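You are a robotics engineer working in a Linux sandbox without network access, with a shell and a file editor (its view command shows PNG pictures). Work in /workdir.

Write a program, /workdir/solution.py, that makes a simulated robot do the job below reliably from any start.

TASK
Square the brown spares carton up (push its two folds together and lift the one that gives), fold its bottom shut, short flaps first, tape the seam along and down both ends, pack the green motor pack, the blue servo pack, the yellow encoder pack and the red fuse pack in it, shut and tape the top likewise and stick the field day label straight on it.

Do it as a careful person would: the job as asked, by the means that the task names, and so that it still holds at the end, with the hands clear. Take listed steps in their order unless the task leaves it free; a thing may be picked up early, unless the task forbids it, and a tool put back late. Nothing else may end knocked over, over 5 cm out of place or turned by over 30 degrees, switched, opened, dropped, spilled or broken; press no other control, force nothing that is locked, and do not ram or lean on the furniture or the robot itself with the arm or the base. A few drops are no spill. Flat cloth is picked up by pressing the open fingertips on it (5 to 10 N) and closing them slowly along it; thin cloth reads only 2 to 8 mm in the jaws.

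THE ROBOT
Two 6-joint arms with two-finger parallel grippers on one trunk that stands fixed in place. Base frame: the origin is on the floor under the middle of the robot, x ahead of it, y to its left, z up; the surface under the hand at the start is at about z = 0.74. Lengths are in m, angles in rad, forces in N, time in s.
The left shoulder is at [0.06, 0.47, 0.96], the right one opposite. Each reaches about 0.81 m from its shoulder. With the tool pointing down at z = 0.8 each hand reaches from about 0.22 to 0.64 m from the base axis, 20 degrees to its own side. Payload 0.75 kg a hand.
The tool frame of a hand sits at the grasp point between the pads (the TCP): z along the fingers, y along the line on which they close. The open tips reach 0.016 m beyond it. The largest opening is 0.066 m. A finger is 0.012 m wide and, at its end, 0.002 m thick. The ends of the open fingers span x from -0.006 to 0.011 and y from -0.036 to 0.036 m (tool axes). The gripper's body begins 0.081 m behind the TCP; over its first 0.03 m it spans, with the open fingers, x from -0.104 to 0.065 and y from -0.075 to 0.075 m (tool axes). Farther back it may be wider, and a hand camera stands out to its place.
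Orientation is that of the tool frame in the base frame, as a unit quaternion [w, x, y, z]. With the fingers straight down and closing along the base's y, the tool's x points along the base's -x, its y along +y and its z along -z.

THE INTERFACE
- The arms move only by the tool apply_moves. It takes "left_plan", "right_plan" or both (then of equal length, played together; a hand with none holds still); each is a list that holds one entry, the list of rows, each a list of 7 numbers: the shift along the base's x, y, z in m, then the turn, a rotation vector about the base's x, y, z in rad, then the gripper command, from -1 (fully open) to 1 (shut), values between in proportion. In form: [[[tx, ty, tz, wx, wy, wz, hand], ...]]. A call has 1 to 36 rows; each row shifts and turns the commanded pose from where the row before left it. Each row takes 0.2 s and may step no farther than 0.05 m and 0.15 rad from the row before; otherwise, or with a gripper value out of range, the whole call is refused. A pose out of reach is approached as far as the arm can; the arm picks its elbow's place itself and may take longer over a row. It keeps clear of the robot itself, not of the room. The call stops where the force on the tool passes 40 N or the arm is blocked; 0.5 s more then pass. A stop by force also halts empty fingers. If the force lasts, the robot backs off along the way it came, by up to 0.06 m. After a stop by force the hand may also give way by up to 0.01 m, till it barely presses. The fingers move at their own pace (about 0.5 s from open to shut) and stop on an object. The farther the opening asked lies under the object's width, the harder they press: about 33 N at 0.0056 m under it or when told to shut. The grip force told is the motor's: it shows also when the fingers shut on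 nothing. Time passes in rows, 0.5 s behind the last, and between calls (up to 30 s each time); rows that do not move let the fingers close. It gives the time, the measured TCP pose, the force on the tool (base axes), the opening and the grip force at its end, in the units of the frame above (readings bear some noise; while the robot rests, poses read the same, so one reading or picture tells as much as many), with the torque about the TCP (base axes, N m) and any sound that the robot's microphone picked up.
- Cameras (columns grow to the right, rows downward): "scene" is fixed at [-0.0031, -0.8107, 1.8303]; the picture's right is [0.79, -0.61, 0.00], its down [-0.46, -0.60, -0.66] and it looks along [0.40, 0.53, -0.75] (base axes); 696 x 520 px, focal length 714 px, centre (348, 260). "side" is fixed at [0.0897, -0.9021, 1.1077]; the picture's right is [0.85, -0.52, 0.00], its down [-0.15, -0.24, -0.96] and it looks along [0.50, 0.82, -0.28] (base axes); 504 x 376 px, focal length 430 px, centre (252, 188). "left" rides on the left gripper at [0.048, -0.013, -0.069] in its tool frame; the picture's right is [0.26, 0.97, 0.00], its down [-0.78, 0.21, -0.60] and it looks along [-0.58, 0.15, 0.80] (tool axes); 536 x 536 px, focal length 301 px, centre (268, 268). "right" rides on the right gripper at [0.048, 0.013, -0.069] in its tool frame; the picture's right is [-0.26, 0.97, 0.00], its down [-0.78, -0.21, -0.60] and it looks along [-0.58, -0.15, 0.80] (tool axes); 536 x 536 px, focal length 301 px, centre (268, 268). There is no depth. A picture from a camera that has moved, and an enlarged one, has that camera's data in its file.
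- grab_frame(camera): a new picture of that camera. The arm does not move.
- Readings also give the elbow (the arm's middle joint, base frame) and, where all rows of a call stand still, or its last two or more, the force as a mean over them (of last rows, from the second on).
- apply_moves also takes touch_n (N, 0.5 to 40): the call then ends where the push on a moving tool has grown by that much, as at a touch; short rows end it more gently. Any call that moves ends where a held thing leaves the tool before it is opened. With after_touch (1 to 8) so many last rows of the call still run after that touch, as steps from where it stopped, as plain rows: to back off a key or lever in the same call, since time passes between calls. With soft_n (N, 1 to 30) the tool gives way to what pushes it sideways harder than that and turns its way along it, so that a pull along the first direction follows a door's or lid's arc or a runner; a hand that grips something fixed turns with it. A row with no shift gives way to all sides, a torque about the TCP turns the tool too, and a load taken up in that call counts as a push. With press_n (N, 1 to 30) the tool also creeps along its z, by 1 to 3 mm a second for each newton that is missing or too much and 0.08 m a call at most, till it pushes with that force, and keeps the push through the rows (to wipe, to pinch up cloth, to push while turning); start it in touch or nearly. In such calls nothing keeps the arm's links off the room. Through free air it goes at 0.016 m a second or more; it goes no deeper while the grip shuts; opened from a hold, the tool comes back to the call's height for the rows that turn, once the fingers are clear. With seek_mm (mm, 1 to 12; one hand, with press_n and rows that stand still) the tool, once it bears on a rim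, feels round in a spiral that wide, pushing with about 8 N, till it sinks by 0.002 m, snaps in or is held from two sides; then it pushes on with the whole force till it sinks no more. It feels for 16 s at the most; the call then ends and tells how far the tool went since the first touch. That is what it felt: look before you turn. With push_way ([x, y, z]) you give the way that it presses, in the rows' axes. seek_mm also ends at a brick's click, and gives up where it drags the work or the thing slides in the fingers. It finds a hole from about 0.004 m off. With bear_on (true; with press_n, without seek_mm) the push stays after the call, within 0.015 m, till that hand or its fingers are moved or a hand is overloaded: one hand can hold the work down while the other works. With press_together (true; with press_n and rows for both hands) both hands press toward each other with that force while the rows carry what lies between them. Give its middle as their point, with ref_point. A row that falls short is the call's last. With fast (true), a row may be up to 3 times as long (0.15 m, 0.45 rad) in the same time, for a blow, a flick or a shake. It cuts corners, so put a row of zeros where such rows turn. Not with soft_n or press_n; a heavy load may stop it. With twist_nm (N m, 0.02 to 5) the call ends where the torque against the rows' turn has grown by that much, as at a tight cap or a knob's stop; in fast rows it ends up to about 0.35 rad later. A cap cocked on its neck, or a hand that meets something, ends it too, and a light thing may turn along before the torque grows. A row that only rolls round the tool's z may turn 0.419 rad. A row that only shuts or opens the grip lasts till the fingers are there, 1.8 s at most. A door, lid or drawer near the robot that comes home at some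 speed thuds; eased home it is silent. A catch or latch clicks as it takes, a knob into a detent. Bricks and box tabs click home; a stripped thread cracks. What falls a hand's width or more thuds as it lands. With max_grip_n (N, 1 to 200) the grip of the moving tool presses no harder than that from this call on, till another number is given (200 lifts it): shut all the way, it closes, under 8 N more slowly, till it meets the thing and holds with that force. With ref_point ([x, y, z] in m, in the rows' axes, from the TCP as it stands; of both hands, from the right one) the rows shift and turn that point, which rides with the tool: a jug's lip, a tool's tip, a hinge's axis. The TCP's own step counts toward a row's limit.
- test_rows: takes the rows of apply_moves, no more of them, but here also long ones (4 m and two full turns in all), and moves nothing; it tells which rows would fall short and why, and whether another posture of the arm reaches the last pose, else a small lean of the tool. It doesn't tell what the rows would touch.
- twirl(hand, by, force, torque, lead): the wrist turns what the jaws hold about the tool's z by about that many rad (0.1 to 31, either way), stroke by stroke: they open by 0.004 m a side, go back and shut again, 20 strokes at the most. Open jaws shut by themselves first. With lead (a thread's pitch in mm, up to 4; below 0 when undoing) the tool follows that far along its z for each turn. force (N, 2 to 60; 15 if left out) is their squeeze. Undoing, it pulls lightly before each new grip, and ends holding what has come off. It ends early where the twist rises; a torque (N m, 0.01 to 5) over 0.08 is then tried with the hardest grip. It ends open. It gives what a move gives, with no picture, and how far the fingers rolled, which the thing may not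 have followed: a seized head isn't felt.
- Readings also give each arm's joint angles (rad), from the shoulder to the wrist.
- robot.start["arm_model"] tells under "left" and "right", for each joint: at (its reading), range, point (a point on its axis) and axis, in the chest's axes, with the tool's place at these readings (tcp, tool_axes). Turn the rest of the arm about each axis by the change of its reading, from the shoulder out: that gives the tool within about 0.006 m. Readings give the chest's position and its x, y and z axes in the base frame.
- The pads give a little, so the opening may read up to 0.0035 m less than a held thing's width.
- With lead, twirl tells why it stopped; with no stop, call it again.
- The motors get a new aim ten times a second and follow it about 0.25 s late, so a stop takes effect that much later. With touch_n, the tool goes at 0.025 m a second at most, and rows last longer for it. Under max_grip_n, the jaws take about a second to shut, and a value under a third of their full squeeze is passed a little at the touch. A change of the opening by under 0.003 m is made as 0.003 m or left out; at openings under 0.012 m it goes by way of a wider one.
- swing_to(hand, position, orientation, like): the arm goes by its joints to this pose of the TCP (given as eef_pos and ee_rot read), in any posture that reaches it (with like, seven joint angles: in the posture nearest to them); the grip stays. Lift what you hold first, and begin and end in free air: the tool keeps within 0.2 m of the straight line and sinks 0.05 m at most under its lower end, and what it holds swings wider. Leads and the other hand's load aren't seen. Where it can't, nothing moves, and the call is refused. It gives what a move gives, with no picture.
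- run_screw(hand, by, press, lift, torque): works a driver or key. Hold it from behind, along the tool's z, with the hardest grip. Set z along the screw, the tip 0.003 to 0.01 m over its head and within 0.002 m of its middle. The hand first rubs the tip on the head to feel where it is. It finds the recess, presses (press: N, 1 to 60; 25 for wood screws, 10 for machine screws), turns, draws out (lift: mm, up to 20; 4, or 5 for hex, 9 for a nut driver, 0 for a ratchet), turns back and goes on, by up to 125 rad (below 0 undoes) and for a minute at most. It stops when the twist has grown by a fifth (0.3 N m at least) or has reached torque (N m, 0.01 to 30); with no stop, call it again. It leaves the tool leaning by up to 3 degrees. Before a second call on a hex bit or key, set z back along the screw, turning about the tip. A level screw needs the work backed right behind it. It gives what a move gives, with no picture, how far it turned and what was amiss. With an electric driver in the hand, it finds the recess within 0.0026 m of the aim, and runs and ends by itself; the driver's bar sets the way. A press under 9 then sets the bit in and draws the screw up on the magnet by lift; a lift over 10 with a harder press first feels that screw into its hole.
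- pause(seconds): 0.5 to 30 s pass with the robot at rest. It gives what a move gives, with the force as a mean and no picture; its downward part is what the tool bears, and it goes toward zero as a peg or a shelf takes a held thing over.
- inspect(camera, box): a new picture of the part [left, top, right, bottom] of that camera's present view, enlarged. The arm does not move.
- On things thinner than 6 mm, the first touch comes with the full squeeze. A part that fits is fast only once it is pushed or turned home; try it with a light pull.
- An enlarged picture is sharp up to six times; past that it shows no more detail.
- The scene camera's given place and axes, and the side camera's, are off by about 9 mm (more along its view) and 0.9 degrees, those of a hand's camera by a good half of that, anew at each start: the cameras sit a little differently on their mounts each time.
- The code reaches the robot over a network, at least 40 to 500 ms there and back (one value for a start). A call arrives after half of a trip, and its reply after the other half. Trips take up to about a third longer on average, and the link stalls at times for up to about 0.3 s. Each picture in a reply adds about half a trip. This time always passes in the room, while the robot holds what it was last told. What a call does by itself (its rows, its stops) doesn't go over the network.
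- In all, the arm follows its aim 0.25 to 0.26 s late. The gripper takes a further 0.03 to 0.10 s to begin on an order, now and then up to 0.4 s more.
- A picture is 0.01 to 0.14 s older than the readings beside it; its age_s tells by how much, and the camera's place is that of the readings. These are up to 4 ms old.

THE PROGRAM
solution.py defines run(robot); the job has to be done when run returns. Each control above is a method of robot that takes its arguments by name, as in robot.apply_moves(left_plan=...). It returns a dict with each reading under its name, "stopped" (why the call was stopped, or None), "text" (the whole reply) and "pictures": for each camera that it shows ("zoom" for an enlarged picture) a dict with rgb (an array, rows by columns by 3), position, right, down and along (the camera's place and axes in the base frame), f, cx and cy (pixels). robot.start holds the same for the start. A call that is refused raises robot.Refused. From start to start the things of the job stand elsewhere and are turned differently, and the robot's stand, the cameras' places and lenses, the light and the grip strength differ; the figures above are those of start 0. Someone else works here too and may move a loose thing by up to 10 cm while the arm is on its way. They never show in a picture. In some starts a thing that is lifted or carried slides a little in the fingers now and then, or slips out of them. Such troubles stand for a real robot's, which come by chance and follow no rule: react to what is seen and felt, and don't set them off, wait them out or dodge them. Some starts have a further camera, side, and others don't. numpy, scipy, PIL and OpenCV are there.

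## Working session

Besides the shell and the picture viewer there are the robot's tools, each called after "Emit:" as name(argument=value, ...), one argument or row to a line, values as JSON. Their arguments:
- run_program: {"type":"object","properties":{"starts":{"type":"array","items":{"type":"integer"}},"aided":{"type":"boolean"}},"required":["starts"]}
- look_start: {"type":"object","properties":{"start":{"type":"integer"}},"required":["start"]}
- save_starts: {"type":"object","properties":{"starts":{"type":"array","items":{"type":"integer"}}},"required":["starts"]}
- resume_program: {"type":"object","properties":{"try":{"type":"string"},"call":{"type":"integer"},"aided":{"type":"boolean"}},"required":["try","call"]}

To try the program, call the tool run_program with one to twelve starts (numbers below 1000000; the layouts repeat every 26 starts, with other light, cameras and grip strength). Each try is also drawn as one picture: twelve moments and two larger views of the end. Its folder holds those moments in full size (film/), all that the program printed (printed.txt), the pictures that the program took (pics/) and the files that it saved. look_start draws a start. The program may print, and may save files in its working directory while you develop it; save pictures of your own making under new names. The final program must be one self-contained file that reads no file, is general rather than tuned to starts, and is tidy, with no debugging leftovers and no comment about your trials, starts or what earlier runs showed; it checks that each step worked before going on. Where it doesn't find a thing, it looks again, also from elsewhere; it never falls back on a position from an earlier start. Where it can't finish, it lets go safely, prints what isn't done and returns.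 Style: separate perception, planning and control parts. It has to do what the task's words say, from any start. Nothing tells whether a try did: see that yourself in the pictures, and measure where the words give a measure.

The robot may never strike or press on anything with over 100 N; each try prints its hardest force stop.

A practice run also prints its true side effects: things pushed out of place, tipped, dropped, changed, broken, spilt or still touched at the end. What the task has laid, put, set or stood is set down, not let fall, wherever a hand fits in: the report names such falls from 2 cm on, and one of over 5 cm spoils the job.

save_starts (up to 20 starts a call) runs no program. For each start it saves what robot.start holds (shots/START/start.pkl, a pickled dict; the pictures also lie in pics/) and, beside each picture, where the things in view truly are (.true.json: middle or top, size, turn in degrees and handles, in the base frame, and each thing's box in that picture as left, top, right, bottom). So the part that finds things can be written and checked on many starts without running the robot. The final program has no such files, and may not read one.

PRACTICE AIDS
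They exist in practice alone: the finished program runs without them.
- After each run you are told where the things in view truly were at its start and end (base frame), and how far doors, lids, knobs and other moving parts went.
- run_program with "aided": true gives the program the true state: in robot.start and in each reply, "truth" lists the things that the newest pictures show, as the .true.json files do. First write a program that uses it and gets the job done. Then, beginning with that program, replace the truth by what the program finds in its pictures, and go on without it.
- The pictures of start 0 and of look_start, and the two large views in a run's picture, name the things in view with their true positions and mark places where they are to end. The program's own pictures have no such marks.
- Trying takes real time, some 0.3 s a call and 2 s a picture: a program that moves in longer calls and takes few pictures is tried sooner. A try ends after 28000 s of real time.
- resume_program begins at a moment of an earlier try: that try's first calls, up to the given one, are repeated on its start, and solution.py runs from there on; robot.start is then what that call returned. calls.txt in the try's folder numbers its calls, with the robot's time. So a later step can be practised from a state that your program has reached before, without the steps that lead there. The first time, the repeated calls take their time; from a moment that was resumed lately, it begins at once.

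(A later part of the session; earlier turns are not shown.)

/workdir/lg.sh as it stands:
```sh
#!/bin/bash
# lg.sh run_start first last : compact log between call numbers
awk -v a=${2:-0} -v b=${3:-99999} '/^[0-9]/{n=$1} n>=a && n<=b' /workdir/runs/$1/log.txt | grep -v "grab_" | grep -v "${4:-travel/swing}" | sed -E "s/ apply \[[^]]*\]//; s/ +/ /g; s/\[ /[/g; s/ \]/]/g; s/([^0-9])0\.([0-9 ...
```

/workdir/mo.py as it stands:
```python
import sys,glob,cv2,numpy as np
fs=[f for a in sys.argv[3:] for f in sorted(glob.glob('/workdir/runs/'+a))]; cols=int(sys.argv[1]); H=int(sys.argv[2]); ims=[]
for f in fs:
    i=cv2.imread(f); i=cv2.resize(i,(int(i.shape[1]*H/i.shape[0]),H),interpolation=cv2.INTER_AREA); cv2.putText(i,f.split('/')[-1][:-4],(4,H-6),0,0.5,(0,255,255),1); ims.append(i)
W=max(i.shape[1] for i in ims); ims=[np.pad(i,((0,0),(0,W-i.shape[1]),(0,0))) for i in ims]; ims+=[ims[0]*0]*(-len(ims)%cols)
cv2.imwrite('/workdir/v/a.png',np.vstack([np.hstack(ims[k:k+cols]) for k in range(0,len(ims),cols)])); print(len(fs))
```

```bash
cd /workdir && W=170 ./lg.sh 078_start8 398 900 "travel/swing\|travel/set_jaws\|settle\|inspe"; python3 mo.py 4 360 "078_start8/s_*"
```

```text
406 811s g/bend/reach |l p[.397 -.107 .917] e[2 0 4] f[0 -2 3] g0 |r p[.296 -.165 .914] e[0 0 -2] f[0 0 1] g0
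409 817s spread/g/bend |l p[.458 -.069 .825] e[-4 6 -18] f[3 0 4] g0 |r p[.225 -.196 .843] e[-4 -1 -3] f[-3 1 6] g0
410 pause {'seconds': 3} 821s g/bend/pause |l p[.457 -.069 .824] e[-6 6 -19] f[3 -1 4] g0 |r p[.225 -.196 .843] e[-4 -1 -3] f[-3 0 5] g0
411 824s spread/g/bend |l p[.448 -.083 .984] e[0 0 -4] f[0 0 -2] g0 |r p[.246 -.188 .991] e[1 0 1] f[0 2 -2] g0
# find_carton carton(.365 -.193 21.4) up [10. 0. -69. -68.] .2s TRUE in [.362, -.187, .748] y-69.0 tNone bb=90 bt=-65 bw=92 ft=-72 lb=89 lt=13 lw=87 rt=0 rw=87
# STEP 8 packing the green pack 418
# find_pack green block(.425 .338 -19.8) h.040 .2s 
422 841s hand_over/take/reach |l p[.422 .339 .81] e[0 0 1] f[1 0 2] g66
423 843s pack/hand_over/take |l p[.426 .337 .781] e[1 0 1] f[-4 1 1] g66
424 844s hand_over/take/set_jaws |l p[.428 .337 .779] e[2 -1 -1] f[-2 1 1] g34
425 845s hand_over/take/set_jaws |l p[.428 .336 .78] e[3 -1 0] f[-2 0 1] g66
# TROUBLE the jaws missed the green pack
427 850s rec/recover/withdraw |l p[.426 .336 1.035] e[1 -2 0] f[0 0 -2] g66
428 swing {'hand': 'left'} 851s withdraw/take_over/jump |l p[.426 .336 1.035] e[2 -1 0] f[1 -1 0] g66
429 swing {'hand': 'right'} 853s withdraw/take_over/jump |r p[.24 -.315 1.12] e[0 -2 4] f[0 0 0] g66
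# find_pack green block(.438 .409 -19.3) h.040 .2s 
# find_pack green block(.439 .407 -19.3) h.040 .2s 
435 860s hand_over/take/reach |l p[.434 .408 .81] e[-1 0 0] f[2 1 1] g66
436 861s pack/hand_over/take |l p[.439 .408 .78] e[0 1 0] f[-3 1 2] g66
437 863s hand_over/take/set_jaws |l p[.44 .407 .78] e[1 0 0] f[-5 1 4] g42
438 865s pack/hand_over/take |l p[.425 .411 .866] e[-2 -1 -3] f[0 0 -6] g42
441 871s put/lower/reach |l p[.317 .045 .809] e[-1 2 -1] f[-3 4 -1] g42
444 875s hand_over/put/lower |l p[.32 .042 .778] e[-1 2 -2] f[-3 4 0] g42
445 877s hand_over/put/lower |l p[.321 .039 .78] e[1 -1 0] f[-2 2 -3] g42
446 878s put/lower/set_jaws |l p[.322 .039 .781] e[2 -1 1] f[0 0 -3] g52
447 880s hand_over/put/lower |l p[.313 .05 .867] e[-1 0 -2] f[0 1 -2] g52
# find_pack green block(.320 .040 -59.2) h.040 .2s 
# find_carton carton(.365 -.192 21.4) up [11. 1. -70. -68.] .1s TRUE in [.362, -.187, .748] y-69.0 tNone bb=90 bt=-65 bw=92 ft=-72 lb=89 lt=13 lw=87 rt=0 rw=87
# find_pack green block(.319 .042 120.9) h.040 .2s 
458 896s pack/take/reach |r p[.32 .038 .813] e[0 0 3] f[0 0 2] g66
461 900s g/pack/take |r p[.32 .042 .78] e[1 0 0] f[-2 -4 0] g66
462 902s pack/take/set_jaws |r p[.32 .043 .78] e[2 1 0] f[-1 -2 4] g42
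463 904s g/pack/take |r p[.324 .03 .862] e[-1 -1 -8] f[1 2 -4] g42
466 911s pack/lower/reach |r p[.385 -.189 .819] e[-1 -1 -1] f[-3 -2 0] g42
467 912s g/pack/lower |r p[.389 -.184 .79] e[-1 -2 -1] f[-3 -3 3] g42
468 914s g/pack/lower |r p[.39 -.182 .791] e[1 1 0] f[-1 -1 -4] g42
469 915s pack/lower/set_jaws |r p[.392 -.181 .792] e[3 2 2] f[1 0 -2] g52
470 918s g/pack/lower |r p[.372 -.212 .945] e[0 1 -1] f[1 1 -2] g52
# STEP 9 packing the blue pack 471
# find_pack blue block(.564 .381 170.5) h.034 .2s 
475 924s hand_over/take/reach |l p[.559 .382 .805] e[-1 0 1] f[-5 1 2] g66
476 926s pack/hand_over/take |l p[.564 .381 .776] e[0 0 2] f[-4 1 1] g66
477 927s hand_over/take/set_jaws |l p[.565 .38 .776] e[1 -1 2] f[-2 1 4] g45
478 929s pack/hand_over/take |l p[.551 .383 .861] e[-1 0 -3] f[0 0 -4] g45
481 936s put/lower/reach |l p[.317 .043 .804] e[-1 0 0] f[-3 3 0] g45
482 937s hand_over/put/lower |l p[.319 .04 .774] e[-1 0 0] f[-2 4 0] g45
483 939s hand_over/put/lower |l p[.319 .039 .773] e[-1 -1 -1] f[0 1 -3] g45
484 940s put/lower/set_jaws |l p[.32 .038 .775] e[0 -2 0] f[0 0 -2] g55
485 942s hand_over/put/lower |l p[.312 .049 .862] e[-2 -2 -2] f[0 0 -3] g55
# find_pack blue block(.318 .040 -59.9) h.034 .2s 
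# find_carton carton(.365 -.191 21.3) up [8. 0. -69. -68.] .1s TRUE in [.362, -.185, .748] y-69.0 tNone bb=90 bt=-65 bw=92 ft=-72 lb=89 lt=11 lw=87 rt=0 rw=87
# find_pack blue block(.317 .043 120.7) h.034 .2s 
497 962s pack/take/reach |r p[.319 .038 .805] e[-1 -1 1] f[1 -1 1] g66
498 963s g/pack/take |r p[.317 .047 .78] e[0 4 6] f[-1 -2 2] g66
499 965s pack/take/set_jaws |r p[.318 .047 .779] e[1 4 5] f[-1 -1 6] g45
500 967s g/pack/take |r p[.324 .032 .857] e[0 0 -7] f[1 2 -4] g45
503 974s pack/lower/reach |r p[.344 -.204 .814] e[-2 -1 0] f[1 0 0] g45
505 977s g/pack/lower |r p[.34 -.2 .788] e[1 0 3] f[-2 -1 9] g45
506 978s g/pack/lower |r p[.341 -.2 .788] e[1 1 3] f[-2 -2 -1] g45
507 979s pack/lower/set_jaws |r p[.341 -.199 .788] e[1 2 3] f[-1 -2 -2] g55
508 982s g/pack/lower |r p[.373 -.211 .94] e[0 0 -1] f[1 1 -3] g55
# STEP 10 packing the yellow pack 509
# find_pack yellow block(.300 .301 100.2) h.038 .2s 
513 993s hand_over/take/reach |l p[.297 .306 .807] e[-3 1 -1] f[1 0 2] g66
515 996s pack/hand_over/take |l p[.3 .3 .778] e[0 -1 0] f[1 -1 2] g66
516 997s hand_over/take/set_jaws |l p[.301 .3 .778] e[0 -1 -1] f[-1 1 5] g47
517 999s pack/hand_over/take |l p[.296 .313 .867] e[-2 0 -1] f[0 -1 -3] g47
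519 1003s put/lower/reach |l p[.317 .045 .806] e[-1 2 -2] f[-2 4 0] g47
522 1007s hand_over/put/lower |l p[.321 .042 .778] e[1 2 0] f[-2 4 0] g47
523 1009s hand_over/put/lower |l p[.322 .039 .779] e[2 -1 1] f[0 1 -2] g47
524 1010s put/lower/set_jaws |l p[.323 .039 .78] e[3 -1 2] f[-1 0 -2] g57
525 1012s hand_over/put/lower |l p[.311 .05 .865] e[-3 0 -2] f[0 0 -3] g57
# find_pack yellow block(.322 .038 120.1) h.038 .2s 
# find_carton carton(.370 -.188 22.0) up [7. 0. -71. -69.] .1s TRUE in [.365, -.184, .748] y-68.0 tNone bb=90 bt=-65 bw=92 ft=-72 lb=89 lt=10 lw=87 rt=0 rw=87
# find_pack yellow block(.322 .040 121.1) h.038 .2s 
537 1031s pack/take/reach |r p[.324 .037 .81] e[0 0 2] f[0 0 1] g66
539 1034s g/pack/take |r p[.323 .042 .779] e[1 1 1] f[-2 -4 2] g66
540 1036s pack/take/set_jaws |r p[.322 .043 .779] e[1 2 1] f[0 -2 5] g47
541 1038s g/pack/take |r p[.328 .03 .863] e[0 0 -5] f[1 1 -4] g47
544 1048s pack/lower/reach |r p[.335 -.204 .848] e[-1 -1 -1] f[0 0 2] g47
547 1051s g/pack/lower |r p[.338 -.203 .819] e[-2 -2 0] f[0 -1 5] g47
548 1052s g/pack/lower |r p[.34 -.202 .82] e[0 -2 1] f[0 0 -3] g47
549 1054s pack/lower/set_jaws |r p[.34 -.201 .821] e[1 -1 2] f[1 1 -2] g57
550 1057s g/pack/lower |r p[.319 -.208 .977] e[0 1 -1] f[1 0 -2] g57
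# STEP 11 packing the red pack 551
# find_pack red block(.400 .240 137.3) h.024 .1s 
556 1064s hand_over/take/reach |l p[.397 .242 .795] e[-1 -1 1] f[-2 2 1] g66
559 1068s pack/hand_over/take |l p[.401 .241 .765] e[1 0 1] f[-2 2 2] g66
560 1069s hand_over/take/set_jaws |l p[.401 .239 .764] e[0 -1 0] f[-4 2 1] g37
561 1071s pack/hand_over/take |l p[.389 .248 .851] e[-2 -1 -2] f[-1 0 -4] g37
563 1075s put/lower/reach |l p[.297 .043 .794] e[-1 0 0] f[-2 4 0] g37
564 1077s hand_over/put/lower |l p[.299 .041 .763] e[-1 1 -1] f[-1 4 0] g37
565 1078s hand_over/put/lower |l p[.299 .037 .766] e[-1 -3 1] f[-1 1 -3] g37
566 1079s put/lower/set_jaws |l p[.3 .037 .766] e[0 -3 2] f[0 1 -2] g47
567 1081s hand_over/put/lower |l p[.291 .05 .851] e[-3 0 -2] f[0 1 -3] g47
# find_pack red block(.299 .039 119.3) h.024 .2s 
# find_carton carton(.369 -.188 22.0) up [7. 1. -70. -70.] .1s TRUE in [.365, -.184, .748] y-68.0 tNone bb=90 bt=-65 bw=92 ft=-72 lb=89 lt=10 lw=87 rt=0 rw=87
# find_pack red block(.298 .040 119.2) h.024 .2s 
580 1100s pack/take/reach |r p[.298 .036 .795] e[-1 -1 1] f[0 1 2] g66
583 1104s g/pack/take |r p[.299 .04 .765] e[1 -1 1] f[-2 -3 1] g66
584 1106s pack/take/set_jaws |r p[.299 .041 .765] e[1 1 0] f[-3 -7 1] g37
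585 1108s g/pack/take |r p[.304 .028 .848] e[0 -2 -5] f[1 1 -3] g37
588 1118s pack/lower/reach |r p[.399 -.178 .841] e[0 -1 0] f[1 1 1] g37
589 1120s g/pack/lower |r p[.401 -.176 .811] e[-2 -1 0] f[-4 -4 7] g37
590 1121s g/pack/lower |r p[.404 -.175 .813] e[1 0 2] f[0 0 -1] g37
591 1122s pack/lower/set_jaws |r p[.405 -.173 .814] e[2 2 3] f[1 2 -1] g47
592 1125s g/pack/lower |r p[.383 -.182 .968] e[1 1 -1] f[1 1 -2] g47
# STEP 12 folding its top shut 593
602 1141s g/bend/reach |l p[.315 -.057 .907] e[-1 0 1] f[1 -1 2] g20 |r p[.421 -.321 .906] e[-1 -1 0] f[1 0 1] g20
605 1148s fold/g/bend STOP=stopped in row 21 (right hand): the force on the tool passed its limit at 55 N ;  |l p[.334 -.103 .817] e[0 -2 -8] f[4 -9 -1] g20 |r p[.407 -.2
# TROUBLE stopped in row 21 (right hand): the force on the tool passed its limit at 55 N ; 
# TROUBLE a move of the left arm is out of reach
607 1152s rec/recover/withdraw |l p[.316 -.065 1.05] e[2 -6 17] f[-1 0 -4] g20
608 swing {'hand': 'left'} 1154s withdraw/take_over/jump |l p[.316 -.065 1.051] e[2 -6 18] f[2 -5 3] g20
609 1157s rec/recover/withdraw |r p[.413 -.282 1.036] e[3 0 3] f[1 0 -3] g20
610 swing {'hand': 'right'} 1158s withdraw/take_over/jump |r p[.413 -.282 1.036] e[3 0 4] f[1 1 1] g20
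# find_carton carton(.356 -.158 20.8) up [31. 11. -67. -67.] .1s TRUE bt=-65 bw=92 fb=90 ft=-72 lb=89 lt=71 lw=87 rb=89 rt=7 rw=87
629 1183s g/bend/reach |l p[.309 -.025 .907] e[3 1 1] f[1 -1 1] g20 |r p[.405 -.291 .906] e[-1 0 0] f[0 0 2] g20
632 1190s fold/g/bend STOP=stopped in row 20 (right hand): the force on the tool passed its limit at 47 N ;  |l p[.322 -.072 .821] e[-1 -2 -4] f[3 -7 0] g20 |r p[.392 -.2
# TROUBLE stopped in row 20 (right hand): the force on the tool passed its limit at 47 N ; 
634 1195s rec/recover/withdraw |l p[.32 -.066 1.053] e[2 -4 20] f[-4 7 -4] g20
635 swing {'hand': 'left'} 1196s withdraw/take_over/jump |l p[.32 -.066 1.055] e[2 -4 22] f[0 1 0] g20
636 1200s rec/recover/withdraw |r p[.395 -.253 1.036] e[1 0 4] f[1 0 -2] g20
637 swing {'hand': 'right'} 1201s withdraw/take_over/jump |r p[.395 -.253 1.037] e[1 0 4] f[0 0 0] g20
647 1215s slide/carry/reach |l p[.305 -.023 .854] e[3 -4 13] f[-3 6 11] g45 |r p[.409 -.299 .842] e[0 0 1] f[-3 1 1] g45
# TROUBLE a hand is held up on its way
9
```

View /workdir/v/a.png

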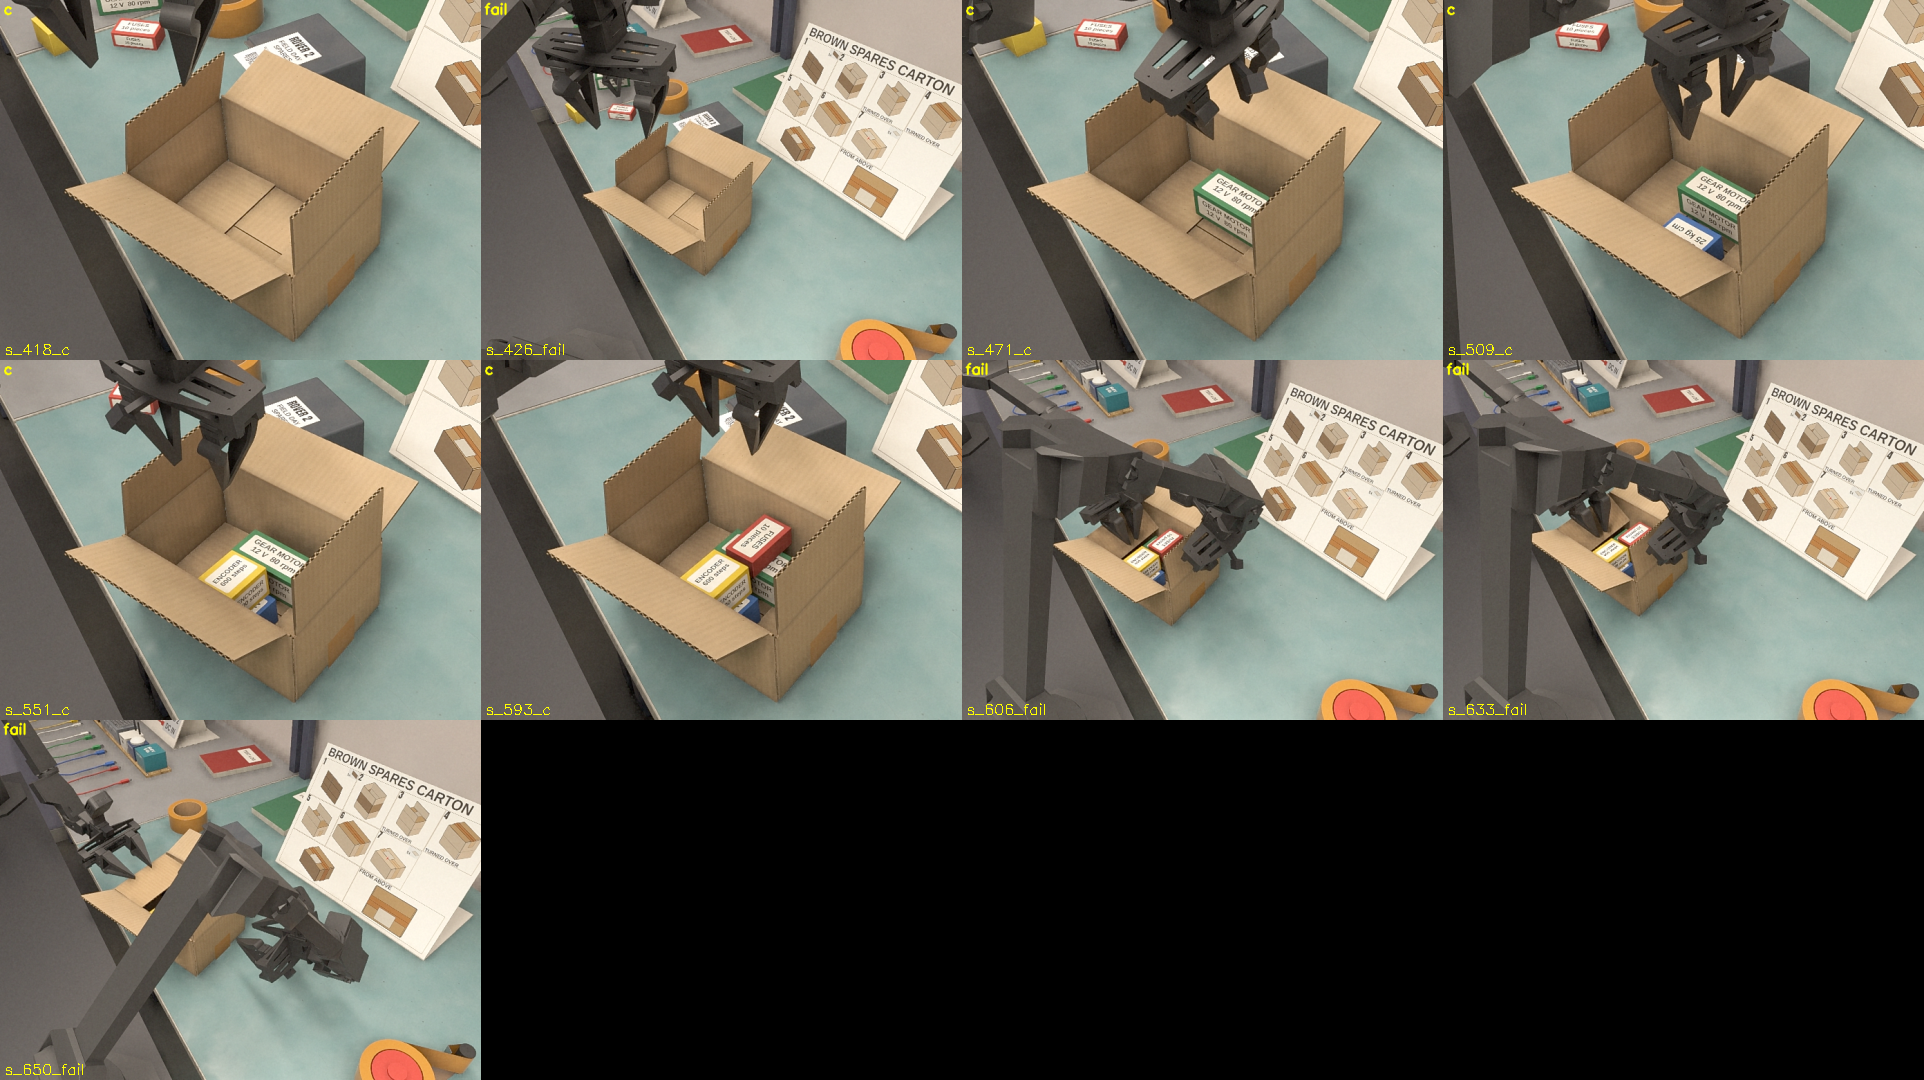

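```bash
cd /workdir && cat src/d_see.py
```

```text
# ======================================================================
# Perception: colours and shapes
# ======================================================================

MAT_COLOUR = vec(112, 140, 139)

# Hue (degrees), its tolerance and the least saturation, in the plane of log(red/green) and log(blue/green).
HUES = {"green": (214, 16, 0.33), "blue": (132, 26, 0.27), "yellow": (275, 12, 0.45), "red": (353, 24, 0.38),
        "brown": (299, 30, 0.17), "orange": (295, 16, 0.62), "mat": (183, 24, 0.09)}


def ramp(values, width):
    return np.clip(0.5 + values / width, 0, 1)


def white_balance(views):
    """The gains that give the mat its usual colour in these pictures of one camera."""
    pixels = np.concatenate([view.rgb[::4, ::4][view.clear[::4, ::4] > 0] for view in views]) + 2.0
    red, blue = np.log(pixels[:, [0, 2]] / pixels[:, [1]]).T
    mat = (np.abs(red + 0.23) < 0.14) & (np.abs(blue) < 0.15) & (pixels[:, 1] > 70)
    return MAT_COLOUR / np.median(pixels[mat], 0) if mat.sum() > 200 else np.ones(3)


class Sight:
    """A placed picture, read as how far each pixel is of each colour."""

    def __init__(self, view, gains):
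        self.view = view
        rgb = (cv2.GaussianBlur(view.rgb.astype(np.float32), (0, 0), 0.7) + 2) * gains.astype(np.float32)
        red, blue = np.log(rgb[..., 0] / rgb[..., 1]), np.log(rgb[..., 2] / rgb[..., 1])
        self.hue, self.saturation = np.degrees(np.arctan2(blue, red)), np.hypot(red, blue)
        self.light = rgb.max(2) / MAT_COLOUR.max()
        self.known = {}

    def colour(self, name):
        if name not in self.known:
            if name == "white":
                share = ramp(0.16 - self.saturation, 0.06) * ramp(self.light - 1.25, 0.2)
            elif name == "bench":
                share = ramp(0.07 - self.saturation, 0.03) * ramp(0.3 - np.abs(self.light - 1.0), 0.1)
            else:
                hue, tolerance, least = HUES[name]
                share = (ramp(tolerance - np.abs(wrap(self.hue - hue, 360)), 8) * ramp(self.saturation - least, least / 2)
                         * ramp(self.light - 0.2, 0.1))
                if name == "mat":
                    share *= ramp(0.42 - self.saturation, 0.06) * ramp(self.light - 0.4, 0.1)
            self.known[name] = (share * self.view.clear).astype(np.float32)
        return self.known[name]

    def evidence(self, name):
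        """From 1 where a thing of this colour shows, to -1 where the table does. Print on it counts half."""
        key = "evidence of " + name
            own, mat = self.colour(name), self.colour("mat")
            if name == "white":
                own = cv2.morphologyEx(own, cv2.MORPH_CLOSE, np.ones((9, 9)))
            elif name in PACKS:
                own = np.maximum(own, 0.5 * enclosed(own > 0.5) * (1 - mat))
            against = np.maximum(np.maximum(mat, 0.5 * self.colour("bench")), 0.25)
            signed = (own - against * np.clip(1 - 2 * own, 0, 1) ** 0.5) * self.view.clear
            self.known[key] = cv2.GaussianBlur(signed.astype(np.float32), (0, 0), 1.3)


def enclosed(mask):
    """The convex hulls of a mask's patches."""
    hulls = np.zeros(mask.shape, np.uint8)
    joined = cv2.morphologyEx(mask.astype(np.uint8), cv2.MORPH_CLOSE, np.ones((5, 5)))
    for outline in cv2.findContours(joined, cv2.RETR_EXTERNAL, cv2.CHAIN_APPROX_SIMPLE)[0]:
        cv2.fillConvexPoly(hulls, cv2.convexHull(outline), 1)
    return hulls


def silhouette(view, pieces):
    """What convex pieces cover in a picture: the slices of their window and a mask of it."""
    local = [view.pose.inv()(points) for points in pieces]
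    outlines = [view.centre + view.f * p[:, :2] / np.maximum(p[:, 2:], 0.004) for p in local if p[:, 2].max() > 0.01]
    every = np.concatenate(outlines or [np.zeros((1, 2))])
    low, high = (np.clip(corner, 0, view.clear.shape[::-1]).astype(int) for corner in (every.min(0), every.max(0) + 2))
    mask = np.zeros((high - low)[::-1], np.uint8)
    if mask.size:
        for outline in outlines:
            cv2.fillConvexPoly(mask, cv2.convexHull(((outline - low) * 16).astype(np.int32)), 1, shift=4)
    return (slice(low[1], high[1]), slice(low[0], high[0])), mask


def covered(sights, pieces, image):
    """The sum over all pictures of image(sight) within the pieces' silhouette."""
    total = 0.0
    for sight in sights:
        window, mask = silhouette(sight.view, pieces)
        if mask.size:
            total += float(np.einsum("ij,ij->", image(sight)[window], mask))
    return total


def share(sights, pieces, image):
    """The mean of image(sight) over the pieces' silhouettes."""
    return covered(sights, pieces, image) / max(covered(sights, pieces, lambda s: s.view.clear.astype(np.float32)), 50)


def best_sights(sights, pieces, count):
    """The pictures that show most of the pieces."""
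    areas = [covered([sight], pieces, lambda s: s.view.clear.astype(np.float32)) for sight in sights]
    return [sights[k] for k in np.argsort(areas)[::-1][:count] if areas[k] > 100]


def climb(score, start, steps, halvings=5):
    """Pattern search for the values with the best score."""
    best, steps = np.array(start, float), np.array(steps, float)
    top = score(best)
    for _ in range(halvings + 1):
        for _ in range(12):
            before = best
            for step in np.diag(steps):
                for trial in (best + step, best - step):
                    if (value := score(trial)) > top:
                        best, top = trial, value
                        break
            if best is before:
                break
            if (value := score(2 * best - before)) > top:
                best, top = 2 * best - before, value
        steps = steps / 2
    return best


def fit_shape(sights, colour, shape, start, steps, count=6):
    """The values for which shape(values), a list of convex pieces, covers the colour best; and how well (0 to 1)."""
    sights = best_sights(sights, shape(start), count)
    values = climb(lambda v: covered(sights, shape(v), lambda s: s.evidence(colour)), start, steps)
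    return values, share(sights, shape(values), lambda s: s.evidence(colour))


# The part of the table that the arms can reach, as a frame and its half sizes.
WORK_AREA = flat_pose(0.48, -0.1, TABLE, 0), 0.28, 0.75


def seen_from_above(sights, points, image):
    """The mean of image(sight) at points over the pictures that show them, and the number of those."""
    total, count = np.zeros(points.shape[:2]), np.zeros(points.shape[:2])
    for sight in sights:
        view = sight.view
        way = view.pose.p - points
        shown = view.sample(points, view.clear) * (way[..., 2] > 0.3 * np.linalg.norm(way, axis=2))
        shown = shown * (way @ view.pose.R[:, 2] < 0)
        total += shown * view.sample(points, image(sight))
        count += shown
    return total / np.maximum(count, 1), count


def likely_places(sights, colour, size, height, count=3, step=0.004):
    """Where a rectangle of this colour may lie at a height over the table: the best (x, y, yaw)."""
    area, half_x, half_y = WORK_AREA
    points = grid(area.shifted(Z * height), half_x, half_y, step)
    mean, shown = seen_from_above(sights, points, lambda s: s.evidence(colour))
    mean = (mean * shown / (shown + 0.5)).astype(np.float32)
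    near = np.minimum(*(np.hypot(points[..., 0] - 0.06, points[..., 1] - y) for y in (0.47, -0.47))) < 0.76
    half = step * round((norm(size[:2]) / 2 + 0.015) / step)
    cells = grid(Pose(), half, half, step)
    yaws, scores = np.radians(np.arange(-90, 90, 7.5)), []
    for yaw in yaws:
        distance = Block(flat_pose(0, 0, 0, yaw), (size[0], size[1], 1)).distance(cells)
        inside, ring = distance < 0, (distance > 0.005) & (distance < 0.015)
        scores.append(cv2.filter2D(mean, -1, inside / inside.sum())
                      - 0.7 * cv2.filter2D(np.maximum(mean, 0), -1, ring / ring.sum()))
    score, turned, places = np.max(scores, 0) * near * (points[..., 0] < 0.7), np.argmax(scores, 0), []
    while len(places) < count and score.max() > 0.1:
        cell = np.unravel_index(score.argmax(), score.shape)
        places.append((*points[cell][:2], yaws[turned[cell]]))
        score[np.linalg.norm(points - points[cell], axis=2) < 0.7 * size[0]] = 0
    return places


# ======================================================================
# Perception: the things. Each finder returns None where the pictures don't show its thing.
# ======================================================================


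def find_pack(sights, name):
    """The pack as a block on the table, on whichever face it lies; the block's x is its longer side."""
    a, b, c = PACKS[name]
    found = []
    for place in likely_places(sights, name, (a, b), c / 2, 5):
        near = best_sights(sights, [standing_on(TABLE, (a, b, c), *place).corners()], 5)
        fits = []
        for (size, favour), spun in itertools.product((((a, b, c), 1.0), ((a, c, b), 0.92), ((b, c, a), 0.9)), range(4)):
            values, _ = fit_shape(near, name, lambda v: [standing_on(TABLE, size, *v).corners()],
                                  place + Z * spun * math.pi / 4, (0.006, 0.006, 0.15))
            block = standing_on(TABLE, size, *values)
            fits.append((favour * covered(near, [block.corners()], lambda s: s.evidence(name)), block))
        block = max(fits, key=lambda fit: fit[0])[1]
        quality = share(near, [block.corners()], lambda s: s.evidence(name))
        printed = share(near, [block.corners()], lambda s: s.view.clear * ramp(0.3 - s.saturation, 0.1)
                        * ramp(s.light - 0.6, 0.2) * (1 - s.colour("mat")))
        if quality > 0.3 and printed > 0.1:
            found.append((quality, block))
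    return max(found, key=lambda fit: fit[0])[1] if found else None


def find_flat_carton(sights):
    """The flat carton. The slits between its upper flaps tell which way round it lies."""
    def fitted(start):
        return fit_shape(sights, "brown", lambda v: Sleeve.flat(*v).pieces(), start, (0.008, 0.008, 0.06), 8)

    for place in likely_places(sights, "brown", (LONG + SHORT, TALL + 2 * FLAP), 0.005, 2, 0.008):
        values, quality = fitted(place)
        if quality > 0.7:
            values = min((values, values + Z * math.pi), key=lambda v: slit_light(sights, Sleeve.flat(*v).frame))
            return Sleeve.flat(*fitted(values)[0])
    return None


def slit_light(sights, frame):
    darkest = []
    for y in (-0.09, 0.09):
        points = grid(frame * Pose((SHORT - LONG / 2, y, 0.01)), 0.012, 0.02, 0.001)
        mean, shown = seen_from_above(sights, points, lambda s: s.light)
        if shown.min() > 0:
            darkest.append(mean.mean(0).min() / np.median(mean))
    return min(darkest, default=1.0)


def find_sleeve(sights, guess):
    """The lying carton near a guess."""
    def sleeve(v):
        angle = float(np.clip(v[3], FLAT, rad(135)))
        return Sleeve(flat_pose(*v[:2], TABLE, v[2]) * Pose(-X * SHORT / 2 * math.cos(angle)), angle)

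    starts = [Sleeve(guess.frame, angle) for angle in (FLAT, rad(35), rad(88))]
    fits = [fit_shape(sights, "brown", lambda v: sleeve(v).pieces(), (*start.middle.p[:2], start.frame.yaw, start.angle),
                      (0.012, 0.012, 0.08, 0.15)) for start in starts]
    values, quality = max(fits, key=lambda fit: covered(sights, sleeve(fit[0]).pieces(), lambda s: s.evidence("brown")))
    return sleeve(values) if quality > 0.6 else None


def find_carton(sights, guess):
    """The standing carton near a guess. Flaps that its outline doesn't show keep their guessed angles."""
    def carton(v):
        return Carton(flat_pose(*v[:2], TABLE, v[2]), guess.inverted, np.minimum(v[3:], math.pi / 2))

    values, quality = fit_shape(sights, "brown", lambda v: carton(v).pieces(),
                                (*guess.frame.p[:2], guess.frame.yaw, *guess.flaps), (0.012, 0.012, 0.08) + (0.15,) * 4)
    return carton(values) if quality > 0.6 else None


def find_gun(sights):
    """The lying tape gun, from its red hub and handle."""
    def gun(v):
        return Gun(flat_pose(*v[:2], TABLE + GUN_LEVEL, v[2]) * Pose(-GUN_HUB))

    found = []
    for x, y, _ in likely_places(sights, "red", (0.065, 0.065), GUN_LEVEL + 0.026, 4):
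        roll = [drum(Pose((x, y, TABLE)), 0, 0, 0.054, 0, 0.054)]
        near = best_sights(sights, roll, 6)
        if share(near, roll, lambda s: s.colour("orange")) > 0.25:
            yaw = max(np.radians(range(0, 360, 6)),
                      key=lambda yaw: covered(near, gun((x, y, yaw)).pieces(), lambda s: s.colour("red")))
            found.append(fit_shape(near, "red", lambda v: gun(v).pieces(), (x, y, yaw), (0.004, 0.004, 0.05)))
    values, quality = max(found, key=lambda fit: fit[1], default=(None, 0))
    return gun(values) if quality > 0.45 else None


def find_held_gun(sights, guess):
    """The tape gun in the hand near a guess. It can tip and slide only along the faces that the jaws hold."""
    def gun(v):
        return Gun(guess.frame * Pose((v[0], 0, v[1]), turn(Y, v[2])))

    def score(v):
        return (covered(sights, gun(v).pieces(), lambda s: s.evidence("red"))
                + covered(sights, [gun(v).roll()], lambda s: s.evidence("orange")))

    found = gun(max((climb(score, (0, 0, tip), (0.004, 0.004, 0.03)) for tip in (-0.12, 0, 0.12)), key=score))
    return found if share(sights, found.pieces(), lambda s: s.colour("red")) > 0.25 else None


def find_feeder(sights):
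    """The feeder with its label; its dark top shows beyond the label's stuck end."""
    level = TABLE + FEEDER_HEIGHT
    found = []
    for place in likely_places(sights, "white", LABEL, FEEDER_HEIGHT, 5):
        (x, y, yaw), quality = fit_shape(sights, "white", lambda v: [standing_on(level, LABEL, *v).corners()], place,
                                         (0.004, 0.004, 0.08))
        for frame in (flat_pose(x, y, level, yaw + k) for k in (0, math.pi)):
            beyond = grid(frame * Pose((0.068, 0, 0)), 0.012, 0.025, 0.004)
            dark = seen_from_above(sights, beyond, lambda s: ramp(0.7 - s.light, 0.2))[0].mean()
            if quality > 0.45 and dark > 0.6:
                found.append((quality + dark, Feeder(frame)))
    return max(found, key=lambda fit: fit[0])[1] if found else None


def tape_shown(sight, carton, side):
    """Whether tape, which is of a fuller colour than the card beside it, covers one half of the seam and its end."""
    stations = [(y, 0) for y in (0.01, 0.04, 0.07, 0.1)] + [(END, -0.015), (END, -0.03)]
    points = carton.frame([[(x, SIGN[side] * y, carton.top + z) for x in (-0.056, -0.048, -0.006, 0.006, 0.048, 0.056)]
                           for y, z in stations])
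    fullness = sight.view.sample(points, cv2.blur(sight.saturation, (5, 5)))
    fullness[sight.view.sample(points, sight.view.clear) == 0] = np.nan
    return bool((np.fmin(*fullness[:, 2:4].T) - np.fmin.reduce(fullness[:, [0, 1, 4, 5]], 1) > 0.15).all())


def shown_in_place(sights, colour, thing):
    """Whether the pictures show a thing where it is taken to be, and no better anywhere near by."""
    pivot = Pose(middle(thing))
    pieces = [pivot.inv()(piece) for piece in thing.pieces()]

    def shape(v):
        return [(pivot * flat_pose(*v[:2], 0, v[2]))(piece) for piece in pieces]

    near = best_sights(sights, thing.pieces(), 3)
    best = fit_shape(near, colour, shape, (0, 0, 0), (0.02, 0.02, 0.1))[1]
    return share(near, thing.pieces(), lambda s: s.evidence(colour)) > max(0.3, best - 0.12)


def table_edge(sights):
    """The x of the table's front edge."""
    points = grid(flat_pose(0.32, -0.1, TABLE, 0), 0.14, 0.35, 0.002)
    mat = seen_from_above(sights, points, lambda s: s.colour("mat"))[0] > 0.3
    return float(np.percentile(points[0, mat.argmax(1), 0][mat.any(1)], 30))


def clutter(sights, edge, known, step=0.01):
    """Points that fill whatever stands on the table besides the known blocks: the room that no picture sees through."""
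    area, half_x, half_y = WORK_AREA
    ground = grid(area, half_x, half_y, step / 2)
    bare = seen_from_above(sights, ground, lambda s: np.maximum(s.colour("mat"), s.colour("bench")))[0]
    taken = (bare < 0.3) & (ground[..., 0] > edge + 0.012)
    for block in known:
        level = np.dstack([ground[..., :2], np.full(taken.shape, block.pose.p[2])])
        taken &= block.distance(level) > 0.012 + 0.3 * block.size[2]
    taken = cv2.morphologyEx(taken.astype(np.uint8), cv2.MORPH_OPEN, np.ones((2, 2)))

    def clear_through(sight):
        if "through" not in sight.known:
            pixels = np.dstack(np.meshgrid(*map(np.arange, sight.light.shape[::-1])))
            cells = (sight.view.on_level(pixels, TABLE) - ground[0, 0])[..., :2] * (1, -1) / (step / 2)
            behind = cv2.remap(bare, cells.astype(np.float32), None, cv2.INTER_NEAREST) > 0.5
            sight.known["through"] = (sight.colour("mat") > 0.85) + np.float32(0.3) * sight.colour("bench") * behind
        return sight.known["through"]

    columns, points = ground[::2, ::2][taken[::2, ::2] > 0][None], []
    for height in np.arange(0, 0.28, step):
        if columns.size:
            points.append(columns[0] + Z * height)
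            through, count = seen_from_above(sights, columns + Z * (height + step), clear_through)
            columns = columns[:, (count * through)[0] < 0.8]
    return np.concatenate(points or [np.zeros((1, 3))])
```

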